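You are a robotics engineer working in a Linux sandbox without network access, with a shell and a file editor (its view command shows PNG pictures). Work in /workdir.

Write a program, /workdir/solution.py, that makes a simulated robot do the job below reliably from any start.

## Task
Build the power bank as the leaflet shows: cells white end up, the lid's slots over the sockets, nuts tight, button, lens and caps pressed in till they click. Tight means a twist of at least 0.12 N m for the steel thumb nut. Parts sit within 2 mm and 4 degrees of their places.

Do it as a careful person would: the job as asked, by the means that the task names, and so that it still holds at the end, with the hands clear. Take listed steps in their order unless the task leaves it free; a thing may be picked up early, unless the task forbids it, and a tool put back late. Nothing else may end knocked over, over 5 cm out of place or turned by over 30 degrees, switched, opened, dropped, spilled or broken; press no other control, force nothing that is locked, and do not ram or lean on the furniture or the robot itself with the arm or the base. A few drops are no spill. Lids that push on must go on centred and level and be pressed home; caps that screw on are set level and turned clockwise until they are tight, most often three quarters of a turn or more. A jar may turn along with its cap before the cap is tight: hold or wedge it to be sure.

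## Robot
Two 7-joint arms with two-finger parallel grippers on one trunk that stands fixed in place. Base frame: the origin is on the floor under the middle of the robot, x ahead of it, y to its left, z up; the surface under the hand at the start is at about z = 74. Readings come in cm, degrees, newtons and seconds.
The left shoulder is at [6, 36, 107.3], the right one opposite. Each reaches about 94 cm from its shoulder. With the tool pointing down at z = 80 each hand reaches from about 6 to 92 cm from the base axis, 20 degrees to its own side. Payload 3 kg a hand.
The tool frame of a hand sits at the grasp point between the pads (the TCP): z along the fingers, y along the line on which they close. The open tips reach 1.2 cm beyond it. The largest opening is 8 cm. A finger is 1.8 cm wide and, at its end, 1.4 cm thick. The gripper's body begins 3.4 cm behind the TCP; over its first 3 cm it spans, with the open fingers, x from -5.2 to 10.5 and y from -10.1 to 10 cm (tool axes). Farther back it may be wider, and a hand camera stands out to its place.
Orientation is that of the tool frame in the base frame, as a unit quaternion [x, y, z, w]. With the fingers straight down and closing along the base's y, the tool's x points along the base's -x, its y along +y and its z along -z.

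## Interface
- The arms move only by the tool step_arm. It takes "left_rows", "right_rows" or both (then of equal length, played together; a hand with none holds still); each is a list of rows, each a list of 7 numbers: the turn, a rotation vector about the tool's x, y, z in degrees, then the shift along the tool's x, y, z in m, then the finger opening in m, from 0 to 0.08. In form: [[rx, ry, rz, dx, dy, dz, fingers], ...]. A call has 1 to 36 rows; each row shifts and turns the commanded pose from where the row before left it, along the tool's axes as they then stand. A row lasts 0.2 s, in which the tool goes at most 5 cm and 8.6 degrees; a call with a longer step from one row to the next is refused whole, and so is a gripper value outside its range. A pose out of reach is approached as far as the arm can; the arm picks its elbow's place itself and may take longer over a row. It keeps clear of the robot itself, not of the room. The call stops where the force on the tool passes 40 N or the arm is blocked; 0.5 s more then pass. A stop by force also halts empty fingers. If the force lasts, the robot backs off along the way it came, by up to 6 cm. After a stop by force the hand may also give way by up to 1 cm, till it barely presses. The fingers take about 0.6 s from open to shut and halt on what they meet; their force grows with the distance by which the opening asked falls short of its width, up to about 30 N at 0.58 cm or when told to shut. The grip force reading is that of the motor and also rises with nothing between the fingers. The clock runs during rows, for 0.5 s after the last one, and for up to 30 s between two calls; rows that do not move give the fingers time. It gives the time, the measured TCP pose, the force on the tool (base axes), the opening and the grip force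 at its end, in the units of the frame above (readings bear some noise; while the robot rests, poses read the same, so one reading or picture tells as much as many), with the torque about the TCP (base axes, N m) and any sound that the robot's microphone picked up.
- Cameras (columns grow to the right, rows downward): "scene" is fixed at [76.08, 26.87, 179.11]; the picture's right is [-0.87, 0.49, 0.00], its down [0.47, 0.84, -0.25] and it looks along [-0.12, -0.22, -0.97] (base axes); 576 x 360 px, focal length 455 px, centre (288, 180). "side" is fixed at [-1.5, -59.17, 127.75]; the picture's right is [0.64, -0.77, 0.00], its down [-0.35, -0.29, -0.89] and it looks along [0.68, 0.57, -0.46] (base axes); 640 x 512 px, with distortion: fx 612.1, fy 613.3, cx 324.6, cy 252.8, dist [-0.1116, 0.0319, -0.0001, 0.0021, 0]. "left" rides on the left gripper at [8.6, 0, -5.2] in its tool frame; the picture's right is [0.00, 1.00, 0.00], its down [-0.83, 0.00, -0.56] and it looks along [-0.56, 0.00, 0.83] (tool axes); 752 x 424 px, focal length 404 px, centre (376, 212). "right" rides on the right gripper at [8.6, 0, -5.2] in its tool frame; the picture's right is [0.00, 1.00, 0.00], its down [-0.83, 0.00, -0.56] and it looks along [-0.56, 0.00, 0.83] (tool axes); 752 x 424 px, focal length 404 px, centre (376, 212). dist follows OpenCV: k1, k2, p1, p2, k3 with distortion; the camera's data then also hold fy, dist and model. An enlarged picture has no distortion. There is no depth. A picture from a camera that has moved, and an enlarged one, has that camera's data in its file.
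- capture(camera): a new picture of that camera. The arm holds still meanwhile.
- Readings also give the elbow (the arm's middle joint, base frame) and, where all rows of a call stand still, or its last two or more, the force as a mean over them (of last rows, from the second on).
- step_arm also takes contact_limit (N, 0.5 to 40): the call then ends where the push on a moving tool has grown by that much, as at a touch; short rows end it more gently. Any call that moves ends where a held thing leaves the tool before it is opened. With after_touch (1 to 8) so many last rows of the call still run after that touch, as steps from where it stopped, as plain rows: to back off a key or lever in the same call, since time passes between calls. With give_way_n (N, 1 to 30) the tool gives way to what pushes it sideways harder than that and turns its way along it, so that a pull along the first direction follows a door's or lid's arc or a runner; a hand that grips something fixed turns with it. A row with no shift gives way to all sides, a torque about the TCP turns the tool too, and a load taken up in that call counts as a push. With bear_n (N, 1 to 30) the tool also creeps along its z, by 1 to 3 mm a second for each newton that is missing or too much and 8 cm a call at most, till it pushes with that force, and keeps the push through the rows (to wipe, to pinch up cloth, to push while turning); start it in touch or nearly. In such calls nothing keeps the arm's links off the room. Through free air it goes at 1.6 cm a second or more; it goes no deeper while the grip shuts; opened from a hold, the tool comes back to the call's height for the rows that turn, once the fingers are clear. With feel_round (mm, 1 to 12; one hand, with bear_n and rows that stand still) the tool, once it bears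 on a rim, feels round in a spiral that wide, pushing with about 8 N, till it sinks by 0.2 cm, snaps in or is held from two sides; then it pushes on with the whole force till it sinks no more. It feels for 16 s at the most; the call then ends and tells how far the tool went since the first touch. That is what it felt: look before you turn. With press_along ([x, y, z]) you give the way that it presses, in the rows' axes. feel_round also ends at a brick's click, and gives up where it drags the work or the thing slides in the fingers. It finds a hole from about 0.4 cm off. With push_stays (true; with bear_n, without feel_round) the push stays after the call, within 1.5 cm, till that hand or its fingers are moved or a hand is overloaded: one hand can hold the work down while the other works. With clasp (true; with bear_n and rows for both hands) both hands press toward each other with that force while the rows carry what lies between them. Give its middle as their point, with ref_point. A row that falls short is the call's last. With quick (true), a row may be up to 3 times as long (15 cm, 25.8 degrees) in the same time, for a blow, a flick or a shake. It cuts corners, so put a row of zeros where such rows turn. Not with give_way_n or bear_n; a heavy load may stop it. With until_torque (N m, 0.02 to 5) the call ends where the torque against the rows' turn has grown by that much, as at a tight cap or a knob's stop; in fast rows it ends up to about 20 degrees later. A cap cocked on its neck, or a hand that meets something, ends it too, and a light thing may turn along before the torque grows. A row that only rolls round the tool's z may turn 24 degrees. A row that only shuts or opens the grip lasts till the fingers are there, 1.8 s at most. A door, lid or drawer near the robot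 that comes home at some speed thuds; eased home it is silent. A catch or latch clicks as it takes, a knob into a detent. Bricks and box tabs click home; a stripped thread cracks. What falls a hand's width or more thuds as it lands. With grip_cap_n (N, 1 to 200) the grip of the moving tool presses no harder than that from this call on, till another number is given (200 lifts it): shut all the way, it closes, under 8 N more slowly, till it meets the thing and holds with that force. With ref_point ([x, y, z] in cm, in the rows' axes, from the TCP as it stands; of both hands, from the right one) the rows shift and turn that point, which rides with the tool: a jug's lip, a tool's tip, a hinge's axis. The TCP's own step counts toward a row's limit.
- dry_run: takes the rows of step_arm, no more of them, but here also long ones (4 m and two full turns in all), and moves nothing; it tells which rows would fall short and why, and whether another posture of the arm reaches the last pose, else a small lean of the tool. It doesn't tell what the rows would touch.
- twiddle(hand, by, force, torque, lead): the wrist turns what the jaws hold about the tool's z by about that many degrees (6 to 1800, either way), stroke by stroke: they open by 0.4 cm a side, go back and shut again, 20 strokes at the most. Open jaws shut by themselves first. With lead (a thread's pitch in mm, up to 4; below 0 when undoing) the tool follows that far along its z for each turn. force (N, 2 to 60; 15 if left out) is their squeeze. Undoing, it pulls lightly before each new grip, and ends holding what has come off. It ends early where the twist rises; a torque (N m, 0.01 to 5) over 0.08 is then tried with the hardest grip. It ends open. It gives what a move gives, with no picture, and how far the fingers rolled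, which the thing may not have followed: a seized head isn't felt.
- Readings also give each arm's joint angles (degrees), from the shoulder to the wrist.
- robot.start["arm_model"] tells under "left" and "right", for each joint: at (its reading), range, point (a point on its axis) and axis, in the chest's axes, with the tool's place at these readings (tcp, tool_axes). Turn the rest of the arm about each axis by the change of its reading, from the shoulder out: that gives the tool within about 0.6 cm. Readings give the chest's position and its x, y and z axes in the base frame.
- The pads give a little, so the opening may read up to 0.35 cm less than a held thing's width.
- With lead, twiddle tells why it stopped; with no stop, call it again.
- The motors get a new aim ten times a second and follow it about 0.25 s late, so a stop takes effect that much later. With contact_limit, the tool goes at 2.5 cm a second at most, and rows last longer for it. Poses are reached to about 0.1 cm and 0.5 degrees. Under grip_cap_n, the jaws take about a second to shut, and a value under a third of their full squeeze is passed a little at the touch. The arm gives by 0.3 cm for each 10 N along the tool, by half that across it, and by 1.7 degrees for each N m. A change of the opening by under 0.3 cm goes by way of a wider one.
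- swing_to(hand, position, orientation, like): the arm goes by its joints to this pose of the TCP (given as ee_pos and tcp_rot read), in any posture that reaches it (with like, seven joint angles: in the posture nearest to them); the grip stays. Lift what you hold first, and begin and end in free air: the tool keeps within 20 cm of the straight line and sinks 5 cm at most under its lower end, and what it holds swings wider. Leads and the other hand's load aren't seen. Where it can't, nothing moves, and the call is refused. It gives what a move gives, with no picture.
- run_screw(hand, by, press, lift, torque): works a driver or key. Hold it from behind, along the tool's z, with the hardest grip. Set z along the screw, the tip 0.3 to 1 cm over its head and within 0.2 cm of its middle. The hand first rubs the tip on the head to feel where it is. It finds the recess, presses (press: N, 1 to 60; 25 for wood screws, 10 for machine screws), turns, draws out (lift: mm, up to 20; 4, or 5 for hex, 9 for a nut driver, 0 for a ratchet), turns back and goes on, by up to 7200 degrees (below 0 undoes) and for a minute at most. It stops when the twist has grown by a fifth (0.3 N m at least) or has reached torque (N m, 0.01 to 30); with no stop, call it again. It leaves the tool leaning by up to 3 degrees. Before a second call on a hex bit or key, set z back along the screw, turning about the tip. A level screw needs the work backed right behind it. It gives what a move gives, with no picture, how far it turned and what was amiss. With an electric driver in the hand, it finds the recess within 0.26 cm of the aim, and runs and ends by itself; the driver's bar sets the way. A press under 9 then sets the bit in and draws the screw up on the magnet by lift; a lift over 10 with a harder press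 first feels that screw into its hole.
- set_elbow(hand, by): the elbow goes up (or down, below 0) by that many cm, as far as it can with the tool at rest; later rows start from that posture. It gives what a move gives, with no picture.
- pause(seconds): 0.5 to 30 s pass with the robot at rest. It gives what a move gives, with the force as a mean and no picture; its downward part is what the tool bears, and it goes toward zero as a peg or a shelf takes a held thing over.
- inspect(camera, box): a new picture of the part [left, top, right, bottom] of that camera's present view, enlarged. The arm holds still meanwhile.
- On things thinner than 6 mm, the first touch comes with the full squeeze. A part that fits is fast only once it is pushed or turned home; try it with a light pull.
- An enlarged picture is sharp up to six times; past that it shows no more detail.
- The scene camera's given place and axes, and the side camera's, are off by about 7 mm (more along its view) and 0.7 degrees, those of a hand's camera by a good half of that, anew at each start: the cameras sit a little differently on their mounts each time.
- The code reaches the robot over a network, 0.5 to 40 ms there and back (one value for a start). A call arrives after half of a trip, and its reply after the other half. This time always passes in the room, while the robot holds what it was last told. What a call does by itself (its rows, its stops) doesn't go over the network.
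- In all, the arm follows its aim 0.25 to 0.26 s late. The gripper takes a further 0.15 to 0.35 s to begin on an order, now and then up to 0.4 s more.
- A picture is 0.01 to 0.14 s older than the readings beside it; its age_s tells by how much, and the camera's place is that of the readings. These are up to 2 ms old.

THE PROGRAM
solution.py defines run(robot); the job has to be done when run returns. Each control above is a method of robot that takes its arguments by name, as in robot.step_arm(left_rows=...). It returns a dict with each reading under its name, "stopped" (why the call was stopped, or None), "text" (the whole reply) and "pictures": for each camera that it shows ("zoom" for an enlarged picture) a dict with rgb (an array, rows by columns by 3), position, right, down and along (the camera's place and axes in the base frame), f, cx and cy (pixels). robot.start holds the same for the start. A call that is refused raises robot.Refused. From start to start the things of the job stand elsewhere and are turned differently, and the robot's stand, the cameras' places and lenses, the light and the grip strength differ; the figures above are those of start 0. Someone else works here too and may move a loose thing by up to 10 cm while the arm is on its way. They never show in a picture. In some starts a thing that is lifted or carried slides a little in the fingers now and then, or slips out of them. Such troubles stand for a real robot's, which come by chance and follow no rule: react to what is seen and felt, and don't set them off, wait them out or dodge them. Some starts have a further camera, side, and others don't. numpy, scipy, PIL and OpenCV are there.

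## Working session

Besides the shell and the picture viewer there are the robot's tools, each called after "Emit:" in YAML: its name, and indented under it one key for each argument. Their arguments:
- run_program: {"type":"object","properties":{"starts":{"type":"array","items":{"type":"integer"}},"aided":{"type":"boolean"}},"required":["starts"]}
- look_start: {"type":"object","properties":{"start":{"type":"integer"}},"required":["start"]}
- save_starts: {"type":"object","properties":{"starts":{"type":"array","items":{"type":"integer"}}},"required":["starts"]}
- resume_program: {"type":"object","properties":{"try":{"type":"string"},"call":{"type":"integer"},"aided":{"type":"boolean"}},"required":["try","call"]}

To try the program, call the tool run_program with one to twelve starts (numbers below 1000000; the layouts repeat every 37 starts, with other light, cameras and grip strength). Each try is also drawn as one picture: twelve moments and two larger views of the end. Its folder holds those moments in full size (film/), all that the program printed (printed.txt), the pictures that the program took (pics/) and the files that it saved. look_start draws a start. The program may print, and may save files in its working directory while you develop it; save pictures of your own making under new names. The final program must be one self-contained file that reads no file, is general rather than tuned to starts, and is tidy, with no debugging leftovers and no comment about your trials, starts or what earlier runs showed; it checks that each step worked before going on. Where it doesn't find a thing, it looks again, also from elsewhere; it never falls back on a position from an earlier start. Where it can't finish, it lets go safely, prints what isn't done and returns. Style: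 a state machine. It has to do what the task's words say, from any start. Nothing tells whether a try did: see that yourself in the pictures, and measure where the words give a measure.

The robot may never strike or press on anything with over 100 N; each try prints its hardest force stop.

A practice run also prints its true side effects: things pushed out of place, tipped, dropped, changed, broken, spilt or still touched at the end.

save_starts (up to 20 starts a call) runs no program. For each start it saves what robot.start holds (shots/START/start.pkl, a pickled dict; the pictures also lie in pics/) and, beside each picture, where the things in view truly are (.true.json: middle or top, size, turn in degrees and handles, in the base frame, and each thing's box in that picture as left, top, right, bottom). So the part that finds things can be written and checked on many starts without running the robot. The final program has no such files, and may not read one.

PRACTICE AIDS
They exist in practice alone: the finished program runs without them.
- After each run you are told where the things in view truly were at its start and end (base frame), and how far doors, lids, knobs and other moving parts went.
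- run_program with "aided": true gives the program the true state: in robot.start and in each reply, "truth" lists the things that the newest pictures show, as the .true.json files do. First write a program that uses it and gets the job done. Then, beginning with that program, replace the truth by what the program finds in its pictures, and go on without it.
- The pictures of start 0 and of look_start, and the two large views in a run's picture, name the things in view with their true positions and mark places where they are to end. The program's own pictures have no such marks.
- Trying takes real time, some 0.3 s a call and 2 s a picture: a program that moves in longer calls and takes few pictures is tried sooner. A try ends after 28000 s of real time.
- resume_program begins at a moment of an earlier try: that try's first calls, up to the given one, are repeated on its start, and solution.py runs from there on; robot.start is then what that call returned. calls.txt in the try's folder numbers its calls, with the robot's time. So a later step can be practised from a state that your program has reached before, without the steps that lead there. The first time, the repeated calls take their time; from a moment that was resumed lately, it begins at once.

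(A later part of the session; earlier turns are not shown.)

```bash
cd /workdir; cat src/f_kinds.py src/g_finding.py
```

```text
# ----------------------------------------------------------------------------------------------
# The kinds of part: how each looks, how it can lie and how it can be held
# ----------------------------------------------------------------------------------------------

UPRIGHT, INVERTED, ON_SIDE, KEELED, ON_END = np.eye(4), turn(EX, 180), turn(EX, 90), turn(EX, 56), turn(EY, 90)
SLIGHT_TILTS = (0, 7, -7, 15, -15)
TILTS = (*SLIGHT_TILTS, 28, -28, 40, -40)


@dataclass(eq=False)
class Hold:
    grip: np.ndarray        # the tool's pose in the part's frame
    width: float
    cost: float
    seats: bool             # whether the part may be put in its place from this hold


def holds(tips, width, tilt=0, spin=0, cost=0.0, seats=False):
    """The fingertips' middle at a point, closing along y (before the spin), tilted from straight down.

    There are two such holds, with the camera on either side.
    """
    grip = turn(EZ, spin) @ shift(*tips) @ turn(EY, -tilt) @ DOWN @ shift(0, 0, -FINGER_TIP)
    return [Hold(grip @ turn(EZ, roll), width, cost, seats) for roll in (0, 180)]


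def from_above(lowest, width, tilts=(0,), along=0.0, cost=0.0, seats=(0,), spin=0):
    """Holds in which the fingers reach down to a height. Tilted pads are set so that their lower corner grips."""
    return [hold for tilt in tilts
            for hold in holds((along + np.clip(tilt / 40, -0.35, 0.35), 0, lowest + FINGER_HALF_WIDTH * abs(math.sin(math.radians(tilt)))),
                              width, tilt, spin, cost + abs(tilt) / 25 + abs(along) / 4, tilt in seats)]


def from_below(highest, width, tilts=(0,), along=0.0, cost=0.0):
    return [Hold(INVERTED @ hold.grip, width, hold.cost, False) for hold in from_above(-highest, width, tilts, along, cost)]


def by_the_neck(length, width, radius):
    """Holds on the narrow lower end of a nut or a plug: along its axis, or across it with a corner of the pads."""
    highest = length - 0.06
    return (from_below(highest, width, (0, 12, -12, 22, -22))
            + from_below(highest, width, along=0.35, cost=0.3) + from_below(highest, width, along=-0.35, cost=0.3)
            + holds((radius - 0.1, 0, highest - FINGER_HALF_WIDTH), width, 90, cost=1.5)
            + holds((0.1 - radius, 0, highest - FINGER_HALF_WIDTH), width, -90, cost=1.5))


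def by_the_head(lowest, width):
    return (from_above(lowest, width, TILTS, seats=TILTS)
            + from_above(lowest, width, along=0.35, cost=0.4) + from_above(lowest, width, along=-0.35, cost=0.4))


@dataclass(eq=False)
class Kind:
    name: str
    shape: Shape
    count: int
    colour: tuple           # Lab
    colour_spread: tuple
    symmetry: int           # the least turn about its z after which it is the same
    rests: list             # the ways in which it can lie
    parks: list             # those in which it may be put down
    holds: list
    force: float = 15.0     # of the grip

    @property
    def middle(self):
        return self.shape.ball[0]

    @cached_property
    def size(self):
        return float(np.ptp(self.shape.skin, axis=0).max())

    @property
    def small(self):
        return self.size < 2

    @cached_property
    def turns(self):
        return [turn(EZ, angle) for angle in range(0, 360, self.symmetry)]

    @cached_property
    def odd_rests(self):
        """The ways in which it may lie when it leans on something."""
        if self.small:
            axes = [EX] if self.symmetry == ROUND else [EX, EY]
            return [turn(axis, angle) for axis in axes for angle in (18, 38, 72, 108, 125, 143, 162)]
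        return [turn(EY if abs(rest[2, 2]) > 0.99 else EX, pitch) @ rest for rest in self.rests for pitch in (10, 18)] + [ON_SIDE]

    def yaws(self, rest, step):
        """The headings in which it looks different when it lies that way."""
        period = self.symmetry if abs(rest[2, 2]) > 0.999 else 360
        return np.linspace(0, period, max(1, round(period / step)) if period > ROUND else 1, endpoint=False)

    def resting(self, rest, x, y, level, yaw=0.0):
        """The pose in which it lies that way on a level, with its middle over x and y."""
        pose = rest @ shift(*-self.middle)
        return flat(x, y, level - apply(pose, self.shape.skin)[:, 2].min(), yaw) @ pose

    def likeness(self, colours):
        return np.exp(-0.5 * (((colours - np.float32(self.colour)) / np.float32(self.colour_spread)) ** 2).sum(-1))


ROUND = 15
BOTH_WAYS, ALL_WAYS = [UPRIGHT, INVERTED], [UPRIGHT, INVERTED, ON_SIDE, KEELED]
CELL = Kind("cell", cell_shape(), 8, (50, -30, 18), (25, 10, 10), ROUND, [UPRIGHT, ON_SIDE], [UPRIGHT],
            from_above(4.8, 1.82, TILTS, seats=SLIGHT_TILTS) + from_above(5.35, 1.82, cost=0.8)
            + [hold for z in (2.2, 1.2) for hold in holds((0.78, 0, z), 1.82, 90, cost=1.0)])
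CHARGER = Kind("charging board", charger_shape(), 1, (31, 10, -29), (18, 7, 10), 360, [UPRIGHT], [],
               from_above(5.2, 0.15))
BAR = Kind("contact bar", bar_shape(), 2, (41, 42, 23), (18, 10, 9), 180, BOTH_WAYS, BOTH_WAYS,
           [hold for along in (0, 1.2, -1.2, 2.3, -2.3, 3.2, -3.2)
            for hold in from_above(0.15, 2.2, (0, 14, -14, 28, -28), along) + from_below(0.72, 2.2, (0, 14, -14, 28, -28), along)
            + from_above(0.35, 2.2, along=along, cost=0.3)])
SOCKET_BOARD = Kind("socket board", socket_board_shape(), 1, (36, -24, 11), (12, 7, 7), 360, BOTH_WAYS, [],
                    from_above(-0.6, 5.0) + from_above(0.25, 3.0, (0, 15, -15), cost=1.5, spin=90))
SLEEVE = Kind("sleeve", sleeve_shape(), 1, (30, 0, -19), (18, 6, 8), 180, [UPRIGHT, ON_SIDE], [UPRIGHT],
              from_above(5.6, 5.97, TILTS, seats=SLIGHT_TILTS)
              + [hold for wall, spin in ((2.9, 0), (4.7, 90)) for tilt in TILTS
                 for hold in holds((0, wall, 6.2), 0.2, tilt, spin, 1.5 + abs(tilt) / 25)], 25.0)
LID = Kind("lid", lid_shape(), 1, (58, 0, -4), (12, 4, 4), 360, BOTH_WAYS, BOTH_WAYS,
           from_above(-0.4, 6.0) + [hold for along in (0, 2.2, -2.2) for hold in
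                                    from_above(0.1, 6.0, (0, 15, -15), along, 0.6) + from_below(0.6, 6.0, along=along)])
NUT = Kind("nut", nut_shape(), 2, (72, 0, 0), (30, 5, 5), ROUND, ALL_WAYS, BOTH_WAYS,
           from_above(0.2, 1.8, TILTS) + from_above(0.55, 1.8, cost=0.5)
           + from_above(0.2, 1.8, along=0.35, cost=0.5, seats=()) + by_the_neck(0.416, 1.2, 0.9))
BUTTON = Kind("button", plug_shape(0.346, 0.647, 1.35, 0.6), 1, (45, 33, 42), (20, 10, 12), ROUND, ALL_WAYS, [INVERTED],
              by_the_head(0.69, 1.3) + from_above(0.35, 1.3, TILTS, cost=1.0, seats=()) + by_the_neck(0.59, 0.69, 0.647))
LENS = Kind("lens", plug_shape(0.498, 0.8, 1.5, 0.57), 1, (75, -1, 7), (22, 5, 5), ROUND, ALL_WAYS, BOTH_WAYS,
            by_the_head(0.69, 1.6) + from_above(0.35, 1.6, TILTS, cost=1.0, seats=()) + by_the_neck(0.59, 1.0, 0.8))
CAP = Kind("cap", cap_shape(), 2, (16, 0, 0), (12, 7, 7), 180, [*ALL_WAYS, ON_END], BOTH_WAYS,
           by_the_head(0.72, 0.97) + from_above(0.72, 1.58, TILTS, cost=0.6, seats=TILTS, spin=90)
           + by_the_neck(0.65, 0.45, 0.78)
           + [Hold(turn(EZ, 90) @ hold.grip, 1.22, hold.cost + 0.3, False) for hold in by_the_neck(0.65, 1.22, 0.48)])
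KINDS = [CELL, CHARGER, BAR, SOCKET_BOARD, SLEEVE, LID, NUT, BUTTON, LENS, CAP]


@dataclass(eq=False)
class Part:
    kind: Kind
    pose: np.ndarray
    score: float = 0.0          # the share of its edges that were seen
    evidence: float = 0.0       # how many more of them than chance would give
    sure: bool = False          # whether it is known well enough to be gripped

    @property
    def body(self):
        return self.kind.shape, self.pose

    @property
    def middle(self):
        return apply(self.pose, self.kind.middle)

    @property
    def skin(self):
        return apply(self.pose, self.kind.shape.skin)

    def hidden(self, eye, things):
        """The share of it that these things hide from an eye."""
        points = self.skin[::1 + len(self.kind.shape.skin) // 40]
        return 1 - in_sight(points + 0.25 * EZ, eye, things, 0.2).mean()


# ----------------------------------------------------------------------------------------------
# Finding things in pictures
# ----------------------------------------------------------------------------------------------

BASE, TRAY, RACK, LEAFLET = base_shape(), tray_shape(), rack_shape(), leaflet_shape()
LEAST_MERIT = 0.2
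STANDING = [1, 1, 0.02, 0.05, 0.05, 5]       # the spread of a pose that is free only on its level


def showing(views, shape, pose, screens=(), most=6):
    """The views that show most of a shape."""
    points = apply(pose, shape.points[::3])
    shares = [view.shows(points, screens=screens).mean() for view in views]
    return [views[k] for k in np.argsort(shares)[::-1][:most] if shares[k] > max(0.05, 0.3 * max(shares))]


def find_furniture(wide_views, views, shape, yaws, screens=(), last_seen=None):
    """The pose of a large thing that stands on the table, or None."""
    def fitted(guess):
        near = showing(views, shape, guess)
        pose = fit_pose(near, shape, guess, STANDING, 0.6, screens) if near else guess
        return (support(near, shape, pose, screens, 0.1) if near else 0.0), pose

    found = [(0.35, None)] + ([] if last_seen is None else [fitted(last_seen)])
    if found[-1][0] < 0.55:
        found += map(fitted, sweep(wide_views, shape, [flat(68, -5, TABLE, yaw) for yaw in yaws], (35, 52), 0.5, 5))
    return max(found, key=lambda pair: pair[0])[1]


def top_of(things, points):
    """The height of the highest of the things over each point, or the table's."""
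    tops = np.full(len(points), TABLE)
    for shape, pose in things:
        for normals, offsets in shape.solids:
            normals = normals @ pose[:3, :3].T
            room = offsets + normals @ pose[:3, 3] - points[:, :2] @ normals[:, :2].T
            heights = room / np.where(np.abs(normals[:, 2]) < 1e-6, 1e-6, normals[:, 2])
            up = normals[:, 2] > -1e-6
            top = heights[:, up].min(1)
            tops = np.where(top >= heights[:, ~up].max(1), np.maximum(tops, top), tops)
    return tops


def colour_match(views, part, screens=()):
    """How far the pictures have the part's colour at its place, and not all round it."""
    kind, points = part.kind, part.skin[::1 + len(part.kind.shape.skin) // 150]
    inside, around = [np.zeros(1)], [np.zeros(1)]
    for view in views:
        if (shown := view.shows(points, screens=screens)).any():
            middle, pixels = view.project(part.middle), view.project(points)
            inside.append(kind.likeness(view.colours(middle + 0.8 * (pixels[shown] - middle))[0]))
            rim = cv2.convexHull(np.float32(pixels))[:, 0] - middle
            rim *= 1 + 0.7 * view.scale(part.middle) / np.linalg.norm(rim, axis=1, keepdims=True)
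            around.append(kind.likeness(view.colours(middle + rim)[0]))
    spill = np.concatenate(around).mean() * (kind.likeness(TABLE_LAB) < 0.1)
    inside = np.sort(np.concatenate(inside))
    return max(float(inside[len(inside) // 2:].mean() - 1.5 * spill), 0.0)


def fit_part(views, kind, guess, reach_cm, screens, lean=0.0):
    """Fits a part that is free on its level, and may lean by about so many degrees."""
    pose = fit_pose(views, kind.shape, guess, [0.5, 0.5, 0.02 + 0.04 * lean, 0.1 + lean, 0.1 + lean, 10], reach_cm,
                    screens, about=shift(*apply(guess, kind.middle)))
    hits = edge_hits(views, kind.shape, pose, screens, 0.04)
    return Part(kind, pose, hits.sum() / max(len(hits), 20), float((hits - 0.45).sum()))


def fit_near(views, kind, point, radius, levels, screens, step, thorough, hunch=None):
    """The way in which a part of this kind lies near a point, as far as the views bear it out."""
    def fits(rests, levels, step, lean, count):
        turn_step = float(np.clip(math.degrees(4 * step / kind.size), 7.5, 20 - lean))
        for rest in rests:
            poses = [kind.resting(rest, *point[:2], level, yaw) for level in levels for yaw in kind.yaws(rest, turn_step)]
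            for guess in sweep(views, kind.shape, poses, radius, step, count):
                yield fit_part(views, kind, guess, (1.3 + 0.15 * lean) * step, screens, lean)

    best = max(fits(kind.rests, levels, step, 0, 2), key=lambda part: part.evidence)
    if thorough and best.score < 0.8:
        askew = max([*(fit_part(views, kind, pose, 2 * step, screens, 6) for pose in (best.pose, hunch) if pose is not None),
                     *fits(kind.rests, levels[:1], max(step, 0.1), 4, 7 if kind.small else 2),
                     *fits(kind.odd_rests, levels[:1], max(step, 0.1), 6, 2)], key=lambda part: part.evidence)
        if askew.evidence > best.evidence and askew.score > best.score + 0.08:
            return askew
    return best


def seeds(view, taken, kind, ground):
    """Points where a picture has something unexplained of this kind's colour, as (worth, point)."""
    scale = view.f / (view.eye[2] - TABLE)
    likeness = kind.likeness(view.colours()) * ~taken[::2, ::2]
    if kind.small:
        edges = cv2.magnitude(*cv2.split(view.edge_field(1))[:2]) * ~taken
        for shape, pose in ground:
            for pixel in np.round(view.project(apply(pose, shape.points))).astype(int).tolist():
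                cv2.circle(edges, pixel, round(0.62 * shape.spacing * scale), 0, -1)
        likeness = likeness * cv2.GaussianBlur(cv2.pyrDown(edges), (0, 0), 0.12 * scale)
    likeness = cv2.GaussianBlur(np.float32(likeness), (0, 0), min(0.3 * kind.size, 0.6) * scale / 2)
    rows, columns = np.nonzero((likeness == cv2.dilate(likeness, np.ones((7, 7)))) & (likeness > 0.02))
    for pixel, worth in zip(2.0 * np.c_[columns, rows], likeness[rows, columns]):
        point = view.on_level(pixel, TABLE + kind.middle[2])
        if within_reach(point):
            yield worth, view.on_level(pixel, top_of(ground, point[None])[0] + kind.middle[2])


def within_reach(point):
    return math.hypot(point[0] - 6, abs(point[1]) - 36) < 92 and abs(point[1]) < 68 and point[0] > 34


def crowded(part, others):
    """Whether a part's middle lies in or right beside one of the others."""
    return any(other.kind.shape.holds_any(apply(inverse(other.pose), part.middle[None]), 0.5) for other in others)


def lookalikes(kind):
    return (NUT, LENS) if kind in (NUT, LENS) else (kind,)


class Bench:
    """What stands and lies on the table."""

    def __init__(self, base):
        self.base = base
        self.furniture = {}         # the pose of each large thing's shape
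        self.built = []
        self.loose = []
        self.doubtful = []          # likenesses of parts that were passed over for better ones
        self.strangers = []         # what the hands have met since the last survey, as (shape, pose)

    def ground(self):
        """What parts may lie on."""
        return [(shape, pose) for shape, pose in self.furniture.items() if shape is not LEAFLET]

    def fixed(self):
        return [(BASE, self.base), *self.furniture.items(), *(part.body for part in self.built)]

    def things(self, but=None):
        return self.fixed() + self.strangers + [part.body for part in self.loose if part is not but]

    def missing(self, kind):
        return kind.count - sum(part.kind is kind for part in self.built + self.loose)

    def levels(self, point, radius):
        """The heights of what a part near this point may be lying on."""
        around = point + radius * np.array([[0, 0, 0], *(turn(EZ, angle)[:3, 0] for angle in range(0, 360, 30))])
        return np.unique(top_of([*self.ground(), (BASE, self.base)], around).round(2))[:2]

    def homes(self):
        """The places that tray and rack hold ready, as (kind, pose)."""
        tray, rack = self.furniture.get(TRAY), self.furniture.get(RACK)
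        homes = [] if rack is None else [(CELL, rack @ shift(x, y, 0.4)) for x, y in RACK_HOLES]
        if tray is not None:
            homes += [(CHARGER, tray @ shift(-7.5, 8.5, 0.42) @ turn(EX, -3)),
                      (SOCKET_BOARD, tray @ shift(-7.5, 0, 2.16)), (LID, tray @ shift(6.5, 7, 2.16))]
        return homes

    def adopt(self, candidates):
        """Takes the best candidates that are still wanted and not in the place of another part."""
        for part in sorted(candidates, key=lambda part: (not part.sure, -part.score)):
            if part.score > LEAST_MERIT and self.missing(part.kind) > 0 and not crowded(part, self.loose + self.built):
                part.sure |= not part.kind.small and part.kind is not BAR and part.pose[2, 2] > 0.995 and part.score > 0.45
                self.loose.append(part)
            elif part.score > LEAST_MERIT:
                part.sure = False
                self.doubtful.append(part)

    def suspect(self, kind):
        """The thing to have a close look at next, when a part of this kind is wanted."""
        own = [part for part in self.loose if part.kind is kind]
        if own:
            return next((part for part in own if not part.sure), None)
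        known = self.built + [part for part in self.loose if part.sure]
        return max((part for part in self.loose + self.doubtful
                    if part.kind in lookalikes(kind) and not part.sure and not crowded(part, known)),
                   key=lambda part: part.score + 0.1 * (part.kind is kind), default=None)

    def replace(self, suspect, part):
        """Takes note of what a close look has shown in a suspect's place: a part, or None."""
        def others(parts):
            return [other for other in parts if other.kind not in lookalikes(suspect.kind)
                    or distance(other.middle, suspect.middle) > 0.8]

        parts, self.loose, self.doubtful = others(self.loose), [], others(self.doubtful)
        self.adopt(parts + ([part] if part else []))

    def rated(self, views, part):
        part.score *= math.sqrt(colour_match(views, part, self.things()))
        return part

    def confirmed(self, views, part):
        """The part as these views show it near the pose it is thought to have."""
        near = showing(views, part.kind.shape, part.pose, self.fixed(), 4)
        if not near:
            return Part(part.kind, part.pose)
        seen = fit_part(near, part.kind, part.pose, 0.25, self.fixed(), 3 * (part.kind is CHARGER))
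        seen = seen if part.kind is CHARGER else self.rated(near, seen)
        if part.sure and distance(seen.middle, part.middle) < 0.15:
            seen.pose, seen.sure = part.pose, True
        return seen

    def take_stock(self, wide_views, views):
        """Finds all that is on the table in the pictures of a survey."""
        furniture, known = self.furniture, [part for part in self.loose if part.sure]
        self.furniture, self.loose, self.doubtful, self.strangers = {}, [], [], []
        for shape, yaws in ((LEAFLET, np.arange(-125, -54, 2.5)), (TRAY, np.arange(-135, -44, 2.5)),
                            (RACK, np.arange(-180, 0, 6))):
            if (pose := find_furniture(wide_views, views, shape, yaws, self.fixed(), furniture.get(shape))) is not None:
                self.furniture[shape] = pose
        for view in wide_views + views:
            view.balance(self.fixed())
        for expected in (known, [Part(kind, pose) for kind, pose in self.homes()]):
            seen = [self.confirmed(views, part) for part in expected if self.missing(part.kind)]
            self.adopt(part for part in seen if part.score > 1.75 * LEAST_MERIT)
        for group in ([SLEEVE, SOCKET_BOARD, CHARGER, LID], [CELL, BAR], [NUT, BUTTON, LENS, CAP]):
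            self.adopt(self.candidates(views, wide_views if SLEEVE in group else views, list(filter(self.missing, group))))

    def candidates(self, views, seed_views, kinds):
        """Fits parts of these kinds wherever the seed views have their colour."""
        solid = [thing for thing in self.things() if thing[0] not in (TRAY, RACK)]
        peaks = {kind: [] for kind in kinds}
        for view in seed_views if kinds else []:
            taken = view.cover(solid, 0.15) | ~view.open
            for kind in kinds:
                peaks[kind] += seeds(view, taken, kind, self.ground())
        for kind in kinds:
            tried = []
            for _, point in sorted(peaks[kind], key=lambda peak: -peak[0]):
                if len(tried) < self.missing(kind) + 5 and all(distance(point[:2], other) > min(0.6 * kind.size, 3) for other in tried):
                    tried.append(point[:2])
                    upright = kind.resting(UPRIGHT, *point[:2], point[2] - kind.middle[2])
                    levels = self.levels(point, 0.45 * kind.size + 0.2)
                    if near := showing(views, kind.shape, upright, self.fixed(), 4):
                        yield self.rated(near, fit_near(near, kind, point, 0.45 * kind.size + 0.2, levels, self.things(),
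                                                        0.1 if kind.small else 0.25, len(levels) > 1 and kind is BAR))
```

```bash
cd /workdir; cat src/h_room.py src/i_plan.py
```

```text
# ----------------------------------------------------------------------------------------------
# Room for the hands. Nothing on the table overhangs, so a map of heights tells where a hand fits,
# and a hand that fits can come and go straight from above.
# ----------------------------------------------------------------------------------------------

class Relief:
    def __init__(self, things, centre, radius, pitch):
        self.pitch, self.count = pitch, round(2 * radius / pitch)
        self.corner = np.asarray(centre[:2], float) - radius
        heights = np.zeros((self.count, self.count), np.float32)
        for shape, pose in things:
            if distance(apply(pose, shape.ball[0])[:2], centre[:2]) < 1.5 * radius + shape.ball[1]:
                for solid, corners in zip(shape.solids, shape.corners):
                    self.add(heights, solid, apply(pose, corners), pose)
        self.widened = {0: heights}

    def add(self, heights, solid, corners, pose):
        outline = cv2.convexHull(np.round((corners[:, :2] - self.corner) / self.pitch * 16).astype(np.int32))
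        low = np.clip(outline.min((0, 1)) // 16 - 1, 0, self.count)
        high = np.clip(outline.max((0, 1)) // 16 + 2, 0, self.count)
        if (high > low).all():
            mask = cv2.fillConvexPoly(np.zeros((high - low)[::-1], np.uint8), outline - np.int32(16 * low), 1, shift=4)
            rows, columns = np.nonzero(mask) + low[::-1, None]
            normals = solid[0] @ pose[:3, :3].T
            up = normals[:, 2] > 0.05
            places = np.c_[columns, rows] * self.pitch + self.corner
            tops = ((solid[1] + normals @ pose[:3, 3])[up] - places @ normals[up, :2].T) / normals[up, 2]
            heights[rows, columns] = np.maximum(heights[rows, columns], np.minimum(tops.min(1), corners[:, 2].max()) - TABLE)

    def intrusion(self, points, margin):
        """How far the points would have to rise to be clear of all that is within the margin of them."""
        cells = round(margin / self.pitch)
        if cells not in self.widened:
            self.widened[cells] = cv2.dilate(self.widened[0],
                                             cv2.getStructuringElement(cv2.MORPH_ELLIPSE, (2 * cells + 1,) * 2))
        index = np.clip((points[..., :2] - self.corner) / self.pitch + 0.5, 0, self.count - 1).astype(int)
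        return (self.widened[cells][index[..., 1], index[..., 0]] + TABLE - points[..., 2]).max(-1)


def table_relief(things):
    return Relief(things, (60, 0), 85, 0.25)


def gripper_shape():
    """The gripper's body, its camera and the wrist, in the tool's frame."""
    shape = Shape().block(0, 0, -10.3, -3.4, 6.6, 20.4).block(-4.2, 0, -9, -4.0, 2.0, 9)
    return shape.block(6.9, 0, -9.5, -3.4, 7.2, 5).barrel(0, 0, -25, -10.3, 5.5)


GRIPPER = gripper_shape()
GRIPPER_POINTS = GRIPPER.skin[np.unique(np.round(GRIPPER.skin / 0.9), axis=0, return_index=True)[1]]
WRIST_BALL = 7.0 * np.array([unit(p) for p in itertools.product((-1, 0, 1), (-1, 0, 1), (-1, -0.4, 0)) if any(p)])


@cache
def finger_points(width, opening):
    """Points on the room that the fingers, which widen from their tips, sweep between two openings (tool's frame)."""
    square = [(a, b) for a in np.linspace(-1, 1, 7) for b in np.linspace(0, 1, 8)]
    rim = [(a, b) for a, b in square if abs(a) == 1 or b in (0, 1)]
    points = np.array([(a * (FINGER_HALF_WIDTH + 0.045 * up),
                        width / 2 + b * ((opening - width) / 2 + min(FINGER_THICKNESS + 0.31 * up, 2.65)), FINGER_TIP - up)
                       for up in np.arange(0, 4.7, 0.33) for a, b in (rim if up else square)])
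    return np.vstack([points, points * [1, -1, 1]])


@cache
def finger_room(width, opening):
    left, right = np.split(finger_points(width, opening), 2)
    return Shape().hull(left).hull(right)


def grippers_clash(link, a, b):
    """Whether two grippers would touch. `link` is b's pose in a's frame; a and b are their (width, opening)."""
    for pose, own, other in ((link, a, b), (inverse(link), b, a)):
        fingers = np.vstack([apply(pose @ shift(0, 0, -back), finger_points(*other)) for back in (0, 1.5)])
        body = apply(pose, GRIPPER_POINTS)
        if (finger_room(*own).holds_any(fingers, 0.05) or GRIPPER.holds_any(np.vstack([fingers, body]), 0.8)
                or finger_room(*own).holds_any(body, 0.8)):
            return True
    return False


def body_points(hand, pose):
    """Points on a hand's gripper and wrist at this pose."""
    return np.vstack([apply(pose, GRIPPER_POINTS), hand.wrist(pose) + WRIST_BALL])


# ----------------------------------------------------------------------------------------------
# The leaflet's steps, and the search for the cheapest run of moves that gets a part to its place
# ----------------------------------------------------------------------------------------------

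@dataclass(eq=False)
class Step:
    kind: Kind
    place: tuple        # in the base's frame
    entry: float        # how far over its place the part begins to fit closely
    drop: float         # from how far over its place it may be let go
    stand: float        # how far over its place it may be when it meets something, and still be rightly entered


LID_SEAT = 8.87
STEPS = [
    *(Step(CELL, (k * CELL_PITCH, y, 1.1), 1.5, 1.3, 0.5) for y in (ROW_Y, -ROW_Y) for k in (-1.5, 1.5, -0.5, 0.5)),
    Step(CHARGER, (0, 0, 1.1), 1.6, 1.45, 0.5),
    *(Step(BAR, (0, y, 7.03), 0.8, 0.85, 0.3) for y in (ROW_Y, -ROW_Y)),
    Step(SOCKET_BOARD, (0, 0, 7.89), 2.4, 1.3, 0.5),
    Step(SLEEVE, (0, 0, 1.1), 7.0, 0.1, 0.18),
    Step(LID, (0, 0, LID_SEAT), 1.45, 0.75, 0.3),
    *(Step(NUT, (x, 0, LID_SEAT + 0.72), 0.75, 0.3, 0.64) for x in (-STUD_X, STUD_X)),
    Step(BUTTON, (-1.3, 1.7, 9.13), 0.5, 0.15, 0.36),
    Step(LENS, (1.3, 1.7, 9.03), 0.6, 0.15, 0.4),
    *(Step(CAP, (x, -1.7, 9.1), 0.5, 0.15, 0.3) for x in (-1.3, 1.3)),
]
FITS = [(0.7, 0.35, 0.0), (0.45, 0.15, 0.7), (0.22, 0.08, 2.0)]     # a finger's gap, its margin, and their cost
MAX_TILT, MAX_SLOPE, MAX_LEAN = 52, 20, 7
HAND_OVER_COST, PUT_DOWN_COST, DRAG_COST = 4.0, 3.0, 14.0
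MEETING_POINT = np.array([52.0, -2.0, TABLE + 24])


@dataclass(eq=False)
class Held:
    hand: Hand
    kind: Kind
    hold: Hold

    @property
    def part(self):
        return Part(self.kind, self.hand.pose @ inverse(self.hold.grip))


@dataclass(eq=False)
class Move:
    name: str
    cost: float
    hand: Hand
    tool: np.ndarray        # the hand's pose at the moment that matters
    opening: float
    part: Part              # and the part's
    result: object          # a Held, a loose Part, or None when the part is in its place
    rise: float = 0.0       # how far over that pose the fingers have to stay


def hover_over(tool):
    """The pose over this one at which the fingers are above every loose thing."""
    return raised(tool, max(4.0, TABLE + 10.2 - tool[2, 3]))


def leaned_out(hand, tool):
    """The pose turned a little about the fingertips so that the arm reaches it more easily."""
    tips = apply(tool, (0, 0, FINGER_TIP))
    angle = min(2.7 * (hand.stretch(tool) - MAX_STRETCH + 1), MAX_LEAN)
    return shift(*tips) @ leaning(tipped(hand.heading(tips), angle)) @ shift(*-tips) @ tool


class Site:
    """The surroundings of a point on the table."""

    def __init__(self, things, centre, radius=12):
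        self.things = things
        self.fine, self.coarse = Relief(things, centre, radius, 0.05), Relief(things, centre, radius + 28, 0.25)

    def stance(self, hand, tool, width, drop=0.0, fits=FITS):
        """The best (cost, opening, rise) with which a hand fits at a pose, or at most `drop` over it. None if it can't."""
        options, least = [], None
        for gap, margin, cost in fits:
            opening = min(width + 2 * gap, MAX_OPENING)
            rise = self.fine.intrusion(apply(tool, finger_points(width, opening)), margin) + 0.1
            if rise <= drop:
                least = max(self.coarse.intrusion(body_points(hand, tool), 0.75) + 0.15, 0.0) if least is None else least
                if least > drop:
                    return None
                options.append((cost + 2.5 * max(rise, least), opening, max(rise, least)))
                if rise <= least:
                    break
        return min(options, default=None)


def cheapest(moves):
    return min(filter(None, moves), key=lambda move: move.cost, default=None)


class Planner:
    def __init__(self, rig, bench, step, place, barred):
        self.rig, self.bench, self.step, self.place = rig, bench, step, place
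        self.kind = step.kind
        self.barred = barred        # (hand, pose) that the arms have turned out not to reach
        self.site, self.seat = cache(self.site), cache(self.seat)

    def site(self, part):
        """The surroundings of a loose part, or with None those of the step's place."""
        return Site(self.bench.things(but=part), self.place[:3, 3] if part is None else part.middle)

    def allowed(self, hand, tool):
        return hand.reaches(tool) and not any(hand is other and distance(tool[:3, 3], pose[:3, 3]) < 2.5
                                              and turn_between(tool, pose) < 22 for other, pose in self.barred)

    def strain(self, hand, tool):
        """How awkward a pose near the table is for a hand, or None if it won't do."""
        tilt, slope = angle_between(tool[:3, 2], -EZ), abs(90 - angle_between(tool[:3, 1], EZ))
        if tilt > MAX_TILT or slope > MAX_SLOPE or not self.allowed(hand, tool):
            return None
        return tilt / 30 + slope / 10 + 0.25 * max(0.0, hand.stretch(tool) - 66) + abs(hand.roll(tool)) / 200

    def at(self, name, site, hand, hold, part, pose, result, drop=0.0):
        """The move in which a hand has this hold on a part at a pose, or None."""
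        tool = pose @ hold.grip
        if name == "pick" and hand.stretch(tool) > MAX_STRETCH - 1:
            tool = leaned_out(hand, tool)
        if (strain := self.strain(hand, tool)) is not None and (stance := site.stance(hand, tool, hold.width, drop)):
            return Move(name, strain + stance[0], hand, tool, stance[1], part or Part(self.kind, pose), result, stance[2])
        return None

    def pick(self, part, hand, hold):
        site, held, best = self.site(part), Held(hand, self.kind, hold), None
        moves = filter(None, (self.at("pick", site, hand, hold, part, part.pose @ t, held) for t in self.kind.turns))
        for move in sorted(moves, key=lambda move: move.cost):
            if best is None or move.cost + hold.cost < best.cost:
                move.cost += hold.cost + 3 * part.hidden((hover_over(move.tool) @ hand.mount)[:3, 3], site.things)
                best = cheapest([best, move])
        return best

    def seat(self, hand, hold, target=None):
        poses = [self.place @ t for t in self.kind.turns] if target is None else [target.pose]
        return cheapest(self.at("seat", self.site(None), hand, hold, None, pose, None, self.step.drop)
                        for pose in poses if hold.seats)

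    @cached_property
    def free_site(self):
        """The middle of the widest bare patch of table that both hands reach, and its surroundings."""
        relief = table_relief(self.bench.things())
        room = cv2.distanceTransform(np.uint8(relief.widened[0] < 0.1), cv2.DIST_L2, 5) * relief.pitch
        spots = np.array(list(itertools.product(range(41, 66), range(-26, 20))), float)
        column, row = np.round((spots - relief.corner) / relief.pitch).astype(int).T
        spot = spots[np.argmax(np.minimum(room[row, column], 11) - 0.08 * np.linalg.norm(spots - (52, -4), axis=1))]
        return spot, Site(self.bench.things(), spot)

    def put_down(self, held, rest):
        spot, site = self.free_site
        parts = [Part(self.kind, self.kind.resting(rest, *spot, TABLE, yaw)) for yaw in range(0, 360, 15)]
        move = cheapest(self.at("put_down", site, held.hand, held.hold, part, part.pose, part, 0.15)
                        for part in parts if site.fine.intrusion(part.skin, 1.0) < 0.05)
        if move:
            move.cost += PUT_DOWN_COST
        return move

    def hand_over(self, held, hold):
        giver, taker = held.hand, self.rig.other(held.hand)
        own, other = ((h.width, min(h.width + 1.2, MAX_OPENING)) for h in (held.hold, hold))
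        grips = [t @ hold.grip for t in self.kind.turns]
        for grip in sorted(grips, key=lambda grip: -grip[:3, 0] @ held.hold.grip[:3, 0] + 2 * grip[:3, 2] @ held.hold.grip[:3, 2]):
            apart = angle_between(grip[:3, 2], held.hold.grip[:3, 2])
            if apart > 75 and not grippers_clash(inverse(held.hold.grip) @ grip, own, other):
                across = giver.side * (grip[:3, 2] - held.hold.grip[:3, 2])
                level = frame(MEETING_POINT, EY, -EX) @ inverse(frame(self.kind.middle, across, held.hold.grip[:3, 0]))
                moves = []
                for angle in range(0, 360, 15):
                    pose = shift(*MEETING_POINT) @ turn(EY, angle) @ shift(*-MEETING_POINT) @ level
                    tools = [(giver, pose @ held.hold.grip), (taker, pose @ grip)]
                    if all(tool[2, 2] < 0.15 and abs(tool[0, 2]) < 0.6 and abs(hand.roll(tool)) < 130
                           and self.allowed(hand, tool) for hand, tool in tools):
                        cost = sum(abs(tool_yaw(tool)) / 150 + abs(tool[0, 2]) for _, tool in tools) + (180 - apart) / 60
                        moves.append(Move("hand_over", HAND_OVER_COST + hold.cost + cost, taker, pose @ grip, other[1],
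                                          Part(self.kind, pose), Held(taker, self.kind, hold)))
                if moves:
                    return cheapest(moves)
        return None

    def drag(self, part):
        """Slides a flat part, under the closed fingertips, to where it can be gripped."""
        site = Site(self.bench.things(but=part), part.middle, 24)
        rest = UPRIGHT if part.pose[2, 2] > 0 else INVERTED
        holds = [hold for hold in self.kind.holds if hold.cost < 0.4]
        stuck = site.fine.intrusion(part.skin, 0)
        for length in (4, 6, 9, 13, 18):
            moves = []
            for heading in range(0, 360, 15):
                slide = length * turn(EZ, yaw_of(part.pose) + heading)[:3, 0]
                end = Part(self.kind, self.kind.resting(rest, *(part.middle + slide)[:2], TABLE, yaw_of(part.pose)))
                if (site.fine.intrusion(end.skin, 0.3) < 0.05
                        and all(site.fine.intrusion(part.skin + t * slide, 0) < max(stuck, 0) + 0.1 for t in np.linspace(0.1, 1, 10))
                        and any((move := self.at("pick", site, hand, hold, end, end.pose, None)) and move.cost < 1.5
                                for hand in self.rig.hands for hold in holds)):
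                    moves.append(self.pressing(site, part, end, slide))
            if move := cheapest(moves):
                return move
        return None

    def pressing(self, site, part, end, slide):
        moves = []
        for hand, along, tilt, yaw in itertools.product(self.rig.hands, (0, 1.5, -1.5, 3, -3), (0, 20, 32, 44), (0, 90, 180, 270)):
            point = part.middle + along * part.pose[:3, 0]
            point[2] = top_of([part.body], point[None])[0] + FINGER_HALF_WIDTH * math.sin(math.radians(tilt))
            heading = hand.heading(point) if tilt else yaw_of(part.pose)
            tool = pointing(point, tipped(heading, tilt), heading + yaw) @ shift(0, 0, -FINGER_TIP)
            if (strain := self.strain(hand, tool)) is not None and all(
                    site.stance(hand, shift(*(t * slide)) @ tool, 0.0, fits=[(0, 0.15, 0)]) for t in (0, 0.3, 0.6, 1)):
                lever = abs(along) * (1.2 - unit(slide) @ part.pose[:3, 0] * np.sign(along))
                moves.append(Move("drag", DRAG_COST + strain + 0.3 * lever, hand, tool, 0.0, part, end))
        return cheapest(moves)

    def outlook(self, node):
        """A lower bound of what it still costs to get a part in."""
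        if node is None:
            return 0.0
        move = isinstance(node, Held) and self.seat(node.hand, node.hold)
        return min(move.cost if move else math.inf, self.least + PUT_DOWN_COST * isinstance(node, Held))

    @cached_property
    def least(self):
        move = cheapest(self.seat(hand, hold) for hand in self.rig.hands for hold in self.kind.holds)
        return move.cost if move else 0.0

    def options(self, node):
        """What may follow on a node, as (its least cost, what it leads to, the function that works it out)."""
        if isinstance(node, Held):
            yield 0.0, None, partial(self.seat, node.hand, node.hold)
            for k, rest in enumerate(self.kind.parks):
                yield PUT_DOWN_COST + self.least, k, partial(self.put_down, node, rest)
            for hold in self.kind.holds:
                held = Held(self.rig.other(node.hand), self.kind, hold)
                yield HAND_OVER_COST + hold.cost + self.outlook(held), (held.hand, hold), partial(self.hand_over, node, hold)
        else:
            for hand, hold in itertools.product(self.rig.hands, self.kind.holds):
                yield hold.cost + self.outlook(Held(hand, self.kind, hold)), (hand, hold), partial(self.pick, node, hand, hold)
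            if self.kind is BAR and node.sure:
                yield DRAG_COST, node, partial(self.drag, node)

    def route(self, starts):
        """The cheapest moves from one of these nodes (loose parts, or a held one) to the place, or None."""
        queue, reached, order = [], set(), itertools.count()

        def offer(node, spent, moves):
            for bound, key, work_out in self.options(node):
                heapq.heappush(queue, (spent + bound, next(order), spent, moves, key, work_out))

        for start in starts:
            offer(start, 0.0, [])
        while queue:
            _, _, spent, moves, key, work_out = heapq.heappop(queue)
            if key in reached:
                continue
            if work_out is None and key is None:
                return moves
            if work_out is None:
                reached.add(key)
                offer(moves[-1].result, spent, moves)
            elif move := work_out():
                spent += move.cost
                heapq.heappush(queue, (spent + self.outlook(move.result), next(order), spent, [*moves, move], key, None))
        return None
```

```bash
cd /workdir; cat src/j_looking.py; cat dev/e25.py dev/xl.py dev/mk dev/tplan.py
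```

```text
# ----------------------------------------------------------------------------------------------
# Moving about over the table, and looking at it
# ----------------------------------------------------------------------------------------------

SURVEY_STOPS = [(47, 19, -29), (65, 17, -29), (83, 17, -28)]     # x, and y for the left and the right camera
SURVEY_SHIFTS = [(0, 0), (-8, 7), (-4, -9), (-11, 0)]
CALIBRATION_VIEWS = [(175, 80, 27, 5), (90, 56, 27, 0), (0, 56, 28, 11), (0, 35, 32, 0), (-45, 56, 27, 0)]
CLEAR_HEIGHT = TABLE + 12.5


class Setback(Exception):
    """Something didn't go as planned."""


class Workplace:
    def __init__(self, robot):
        self.rig = Rig(robot)
        self.bench = None
        self.held = None
        self.looks = Counter()      # how often each sort of look was taken, so that the next is from elsewhere

    def way_to(self, hand, goal):
        """Poses that lead up, across and down to the goal, high enough for the hand and for what it holds."""
        relief = table_relief(self.bench.things() if self.bench else [])
        own = finger_points(0.0, MAX_OPENING)[::5]
        if self.held and self.held.hand is hand:
            own = np.vstack([own, apply(inverse(self.held.hold.grip), self.held.kind.shape.skin)])
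        start, end = (placed(pose, (*pose[:2, 3], TABLE)) for pose in (hand.aim, goal))
        height = TABLE
        for pose in [start, *hand.line(start, end, pace=3, degrees=15)]:
            points = np.vstack([body_points(hand, pose), apply(pose, own)])
            height = max(height, TABLE + 2 + relief.intrusion(points, 2), TABLE + CLEAR_HEIGHT - points[:, 2].min())
        return [*(placed(pose, (*pose[:2, 3], max(height, pose[2, 3]))) for pose in (hand.aim, goal)), goal]

    def travel(self, hand, goal, **options):
        loaded = self.held and self.held.hand is hand
        if stopped := hand.move(*self.way_to(hand, goal), rest=2, pace=3 if loaded else 4.8, **options):
            raise Setback(f"the {hand.name} hand was stopped on its way: {stopped}")

    def park(self, hand):
        home = pointing((42, 40 * hand.side, 108))
        if distance(hand.aim[:3, 3], home[:3, 3]) > 1:
            self.travel(hand, home)

    def photograph_table(self):
        """Pictures of the whole table from above, as (hand, wide view, its four quarters enlarged)."""
        dx, dy = SURVEY_SHIFTS[self.looks["survey"] % len(SURVEY_SHIFTS)]
        self.looks["survey"] += 1
        pictures = []
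        for x, *ys in SURVEY_STOPS:
            ways = {}
            for hand, y in zip(self.rig.hands, ys):
                hand.opening = MAX_OPENING
                goal = hand.seeing((x + dx, y + dy, TABLE), 46, tipped(0, 34.3), 180)
                ways[hand] = hand.way(raised(hand.aim, max(0, 110 - hand.aim[2, 3])), goal) + [goal] * 2
            self.rig.play(ways)
            for hand in self.rig.hands:
                size = hand.picture_size
                corners = [size * (a, b) for a in (0, 0.44) for b in (0, 0.44)]
                pictures.append((hand, hand.picture(), [hand.picture(np.r_[c, c + 0.56 * size]) for c in corners]))
        return pictures

    def calibrate_camera(self, hand, base):
        """Finds a camera's true mount from views of the base. Returns the base's pose, or None if they don't agree."""
        self.park(self.rig.other(hand))
        views, swing = [], 20 * (self.looks[hand] % 3)
        self.looks[hand] += 1
        for azimuth, elevation, away, aside in CALIBRATION_VIEWS:
            yaw = -hand.side * (azimuth - swing * np.sign(azimuth))
            direction = tipped(yaw if elevation < 56 else yaw + 180, abs(56 - elevation))
            hand.move(hand.seeing(apply(base, (0, 0, 3)) + aside * hand.side * EY, away, direction, yaw), rest=2, opening=4)
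            views.append(hand.zoom(apply(base, BASE.skin), 1.0))
        fingers = [(hand.picture(np.tile(hand.picture_size, 2) * (0.266, 0.533, 0.734, 1)), finger_edges(hand.width))]
        base, mount = rough_mount(views, BASE, base, hand.mount)
        base, mount = fit_mount(views, fingers, BASE, base, STANDING, mount, 0.2)
        if support(views, BASE, base) < 0.5:
            return None
        hand.mount = mount
        return base

    def viewpoints(self, part):
        """A free hand and two poses from which its camera sees a part well, from different sides."""
        things = self.bench.things(but=part)
        relief, options = table_relief(things), []
        offset = 11 * self.looks["close"] % 30
        self.looks["close"] += 1
        for hand, lean, yaw in itertools.product(self.rig.hands, (0, 15, 30), range(offset, 360, 30)):
            pose = hand.seeing(part.middle, 24 + 0.2 * lean, tipped(hand.heading(part.middle), lean), yaw)
            pose[2, 3] = max(pose[2, 3], CLEAR_HEIGHT + 1.5)
            if hand.reaches(pose) and relief.intrusion(body_points(hand, pose), 2) < -2:
                eye = (pose @ hand.mount)[:3, 3]
                cost = (part.hidden(eye, things) + 0.004 * abs(angle_between(eye - part.middle, EZ) - 36)
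                        + 0.003 * hand.stretch(pose) + 0.0005 * abs(hand.roll(pose)))
                options.append((cost, hand, pose, eye - part.middle))
        if not options:
            return None, []
        _, hand, first, sight = min(options, key=lambda option: option[0])
        second = min((option for option in options if option[1] is hand),
                     key=lambda option: option[0] + 0.02 * abs(angle_between(option[3], sight) - 47))[2]
        return hand, [first, second]

    def close_views(self, part):
        hand, poses = self.viewpoints(part)
        views = []
        for pose in poses:
            self.park(self.rig.other(hand))
            self.travel(hand, pose, opening=MAX_OPENING)
            views.append(hand.zoom(part.skin, 1.2))
        return views

    def look_in_hand(self, helper=None):
        """Measures how the held part sits in the fingers, with the hand's camera and perhaps the other hand's."""
        held = self.held
        hand, part = held.hand, held.part
        if hand.width < 0.4 * held.hold.width:
            raise Setback(f"the {part.kind.name} has left the {hand.name} hand")
        views = [camera.zoom(part.skin, 0.6) for camera in (hand, helper) if camera]
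        screens, pads = [(finger_solids(hand.width), hand.pose)], hand.pose @ shift(0, 0, 0.6)
        best = (0.0, part.pose)
        for dx, dz, pitch in SLIDES:
            moved = pads @ shift(dx, 0, dz) @ turn(EY, pitch)
            pose = fit_pose(views, part.kind.shape, moved @ inverse(pads) @ part.pose, [0.15, 0.04, 0.2, 2, 5, 2], 0.25,
                            screens, about=moved)
            best = max(best, (support(views, part.kind.shape, pose, screens), pose), key=lambda pair: pair[0])
            if best[0] > 0.7:
                break
        if best[0] > 0.4:
            grip = inverse(best[1]) @ hand.pose
            coaxial = np.linalg.norm(grip[:2, 3]) < 0.2 and angle_between(grip[:3, 2], -EZ) < 5
            held.hold = Hold(grip, held.hold.width, held.hold.cost, held.hold.seats and (coaxial or part.kind is not NUT))
        return best[0]


SLIDES = [(0, 0, 0), (0, 0.4, 0), (0, 0, 8), (0, 0, -8), (0.4, 0, 0), (-0.4, 0, 0), (0, -0.4, 0), (0, 0, 18), (0, 0, -18),
          (0, 0.8, 0)]


def run(robot):
    J=Job(robot); rig=J.rig; out=dict(cal={},truth=robot.start.get('truth'),close=[]); msg=[]
    J.survey(); out['survey']=[dict(hand=h.name,full=w,tiles=t) for h,w,t in J.pictures]
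    J.calibrate(); out['cal']={h.name:dict(mount=h.mount,base=J.datum) for h in rig.hands}
    keep('out',out); out=dict(close=[])
    s=J.take_stock()
    while s==J.survey: msg.append('resurvey'); J.survey(); s=J.take_stock()
    cv=J.close_views
    def close(p):
        v=cv(p); out['close'].append(dict(kind=p.kind.name,pose=p.pose,views=v)); return v
    J.close_views=close
    for k in KINDS:
        J.steps=[s for s in STEPS if s.kind is k]
        while J.bench.suspect(k): J.examine()
        while J.bench.missing(k) and k.small:
            B=J.bench; sure=[p for p in B.loose if p.kind is k]; B.loose=[p for p in B.loose if p not in sure]; B.built+=sure
            if not B.suspect(k): msg.append('MISSING '+k.name); break
            while B.suspect(k): J.examine()
    B=J.bench; B.loose+=B.built
    keep('close',out)
    pickle.dump(dict(base=B.base,furn=[B.furniture.get(k) for k in(LEAFLET,TRAY,RACK)],loose=[(p.kind.name,p.pose,p.score) for p in B.loose]),open('bench.pkl','wb'))
    import resource
    print(*msg,len(out['close']),[k.name for k in KINDS if B.missing(k)],' '.join(f'{p.kind.name[:3]}{p.score:.2f}' for p in B.loose if p.kind.small or p.kind is BAR),resource.getrusage(0).ru_maxrss//1000,'MB',round(time.process_time()),'s')
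# ---- development helpers (not part of the solution) ----
import pickle,time
np.set_printoptions(precision=3,suppress=True,linewidth=170)
def keep(name,obj):
    def slim(o):
        if isinstance(o,View):
            return dict(view=1,png=cv2.imencode('.png',o.rgb)[1].tobytes(),f=o.f,cx=o.centre[0]+.5,cy=o.centre[1]+.5,tool=o.tool,mount=inverse(o.tool)@o.pose,width=getattr(o,'width',None))
        if isinstance(o,dict): return {k:slim(v) for k,v in o.items()}
        if isinstance(o,(list,tuple)): return [slim(v) for v in o]
        return o
    pickle.dump(slim(obj),open(name+'.pkl','wb'))
_pic=Hand.picture
def _picture(self,box=None):
    v=_pic(self,box); v.width=self.width; return v
Hand.picture=_picture
def said(rig):
    skip=('left_','right_','chest','time_s','truth','left joints','right joints')
    return ' | '.join(l for l in rig.reply['text'].split('\n') if l and not l.startswith(skip))
def rig0(robot):
    if 'left' not in robot.start.get('pictures',{}):
        fake=dict(f=403.7,cx=376,cy=212,rgb=np.zeros((424,752,3)))
        robot.start['pictures']=dict(left=fake,right=fake)
    rig=Rig(robot); N=rig.left.mount
    rig.right.mount=N@twist([-0.319,-0.071,0.2,0.181,0.167,-0.225]); rig.left.mount=N@twist([-0.211,-0.194,-0.187,-0.015,-0.189,0.022])
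    return rig
BASE0=flat(69.003,5.005,74.0,-90.02)
def lift(p,dz): return shift(0,0,dz)@p
def at_z(p,z): return placed(p,np.r_[p[:2,3],z])
def travel(h,goal,z=96,**k):
    z=max(z,goal[2,3]); return h.move(at_z(h.aim,max(z,h.aim[2,3])),at_z(goal,z),goal,**k)
def err(h,goal=None): 
    g=h.aim if goal is None else goal; return np.r_[h.pose[:3,3]-g[:3,3],untwist(h.pose@inverse(g))[3:]]
def log(h,tag,goal=None): print(tag,'z',round(h.pose[2,3]-TABLE,2),'err',err(h,goal).round(2),'F',h.force.round(1),'w',h.width,'gf',h.rig.reply[h.name+'_gripper_force'],'t',h.rig.reply['time_s'],said(h.rig))
def grip(yaw,tip): return pointing((0,0,tip+FINGER_TIP),-EZ,yaw)
OUT={}
def xpick(h,shape,P,g,wide,tag,spread=[.3,.3,.05,1,1,3],cap=15,rnd=False):
    travel(h,lift(P@g,5),opening=wide,rest=2)
    v=h.zoom(apply(P,shape.skin),.6); Q=fit_pose([v],shape,P,spread,.3); print(tag,'found',untwist(inverse(P)@Q),support([v],shape,Q)); OUT[tag+'_pre']=v
    P=placed(P,Q[:3,3]) if rnd else Q
    goal=P@g
    h.move(lift(goal,.8),pace=2); s=h.move(goal,pace=.4,contact_limit=5); log(h,'at')
    h.move(opening=0,rest=1,grip_cap_n=cap); log(h,'shut')
    g=inverse(P)@h.pose; g[1,3]=0 if abs(g[1,1])>.9 else g[1,3]
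    h.move(lift(h.aim,2),pace=1); 
    return g
def xinhand(h,shape,g,tag,spread=[.2,.1,.1,2,2,2]):
    P=h.pose@inverse(g); v=h.zoom(apply(P,shape.skin),.4); OUT[tag+'_in']=v
    Q=fit_pose([v],shape,P,spread,.2); print(tag,'in hand',untwist(inverse(P)@Q),support([v],shape,Q)); OUT[tag+'_inpose']=Q
    return inverse(Q)@h.pose
def xput(h,shape,S,g,tag,entry,release,wide,limit=4,spread=[.2,.1,.1,2,2,2]):
    travel(h,lift(S@g,entry+1.5),rest=2,pace=3,z=max(96,(S@g)[2,3]+entry+2))
    g=xinhand(h,shape,g,tag,spread); goal=S@g
    h.move(lift(goal,entry+.5),pace=1); h.move(lift(goal,entry+.2),pace=.2); log(h,'near')
    s=h.move(lift(goal,release),pace=0.15 if entry-release<2 else .3,contact_limit=limit); log(h,'down',goal)
    if wide is not None:
        h.move(opening=wide,rest=3); h.move(lift(h.aim,4),pace=1.5,rest=2); xcheck(h,shape,S,tag)
    return g
def xcheck(h,shape,S,tag):
    v=h.zoom(apply(S,shape.skin),.6); OUT[tag+'_seat']=v
    Q=fit_pose([v],shape,S,[.15,.15,.3,1,1,1],.3); print(tag,'seated',untwist(inverse(S)@Q),support([v],shape,Q))
def park(h): travel(h,pointing((42,38*h.side,108)),z=102)
_said=said
def said(rig): return _said(rig).replace('the force on the tool changed by as much as was asked; the commanded pose now lies on the row\'s line, as far along as the tool got','TOUCH')
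def truthof(rig,name,near):
    t=[t for t in rig.reply.get('truth',[]) if name in t['name']] if isinstance(rig.reply.get('truth'),list) else [t for t in rig.reply['truth']['things'] if name in t['name']]
    return min(t,key=lambda t:distance(t['centre'][:2],near[:2]))
def xget(h,name,shape,P,g,wide,tag,**k):
    for attempt in range(4):
        travel(h,lift(P@g,5),opening=wide,rest=2)
        try:
            t=truthof(h.rig,name,P[:3,3])
            if distance(t['centre'][:2],P[:2,3])>.25: print('moved',t); P=flat(*t['centre'][:2],P[2,3],yaw_of(P)+wrap(t['yaw']-yaw_of(P),180))
        except Exception as e: print('no truth',e)
        G=xpick(h,shape,P,g,wide,tag,**k); w=h.width
        s=h.move(lift(h.aim,3),pace=2,rest=3); log(h,'lifted')
        if h.width>.5*w and w>.05: return G
    raise RuntimeError('lost')
#!/bin/bash
cd /workdir; cat src/*.py dev/xl.py "$@" > solution.py; python3 -m py_compile solution.py && wc -l solution.py
exec(open('/workdir/dev/dv.py').read())
class FakeRobot:
    start=dict(pictures={h:dict(f=403.7,cx=376,cy=212,rgb=np.zeros((424,752,3))) for h in('left','right')},left_ee_pos=[42,40,108],right_ee_pos=[42,-40,108],left_tcp_rot=[0,1,0,0],right_tcp_rot=[0,1,0,0],left_width=8,right_width=8,left_ft_force=[0,0,0],right_ft_force=[0,0,0])
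def desc(m): return f"{m.name[:4]}{m.hand.name[0].upper()}"+(f"t{angle_between(m.tool[:3,2],-EZ):.0f}" if angle_between(m.tool[:3,2],-EZ)>5 else '')+(f"^{m.rise:.2f}" if m.rise>.01 else '')
def simulate(s,verbose):
    B=bench(s); rig=Rig(FakeRobot); out=[s]; T=time.time()
    for p in B.loose: p.sure=True
    for step in STEPS:
        t=time.time(); place=B.base@shift(*step.place); P=Planner(rig,B,step,place,[])
        own=[p for p in B.loose if p.kind is step.kind]; r=P.route(own)
        if r is None: out.append(f"**{step.kind.name} NONE {[(mode(p),p.middle.round(1).tolist()) for p in own]}"); B.loose=[p for p in B.loose if p not in own[:1]]
        else:
            B.loose.remove(r[0].part); cost=sum(m.cost for m in r)
            if verbose or (len(r)>2 and not(step.kind in(BUTTON,LENS) and len(r)==3 and r[1].name=='hand_over')) or cost>7.5 or time.time()-t>4: out.append(f"{step.kind.name[:4]}{mode(r[0].part)}:"+'>'.join(map(desc,r))+f"={cost:.1f}"+(f"({time.time()-t:.0f}s)" if time.time()-t>2 else ''))
        B.built.append(Part(step.kind,place))
    print(*out,f'{time.time()-T:.0f}s',flush=True)
if __name__=='__main__':
    for s in sys.argv[1:]: simulate(abs(int(s)),int(s)<0)
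```

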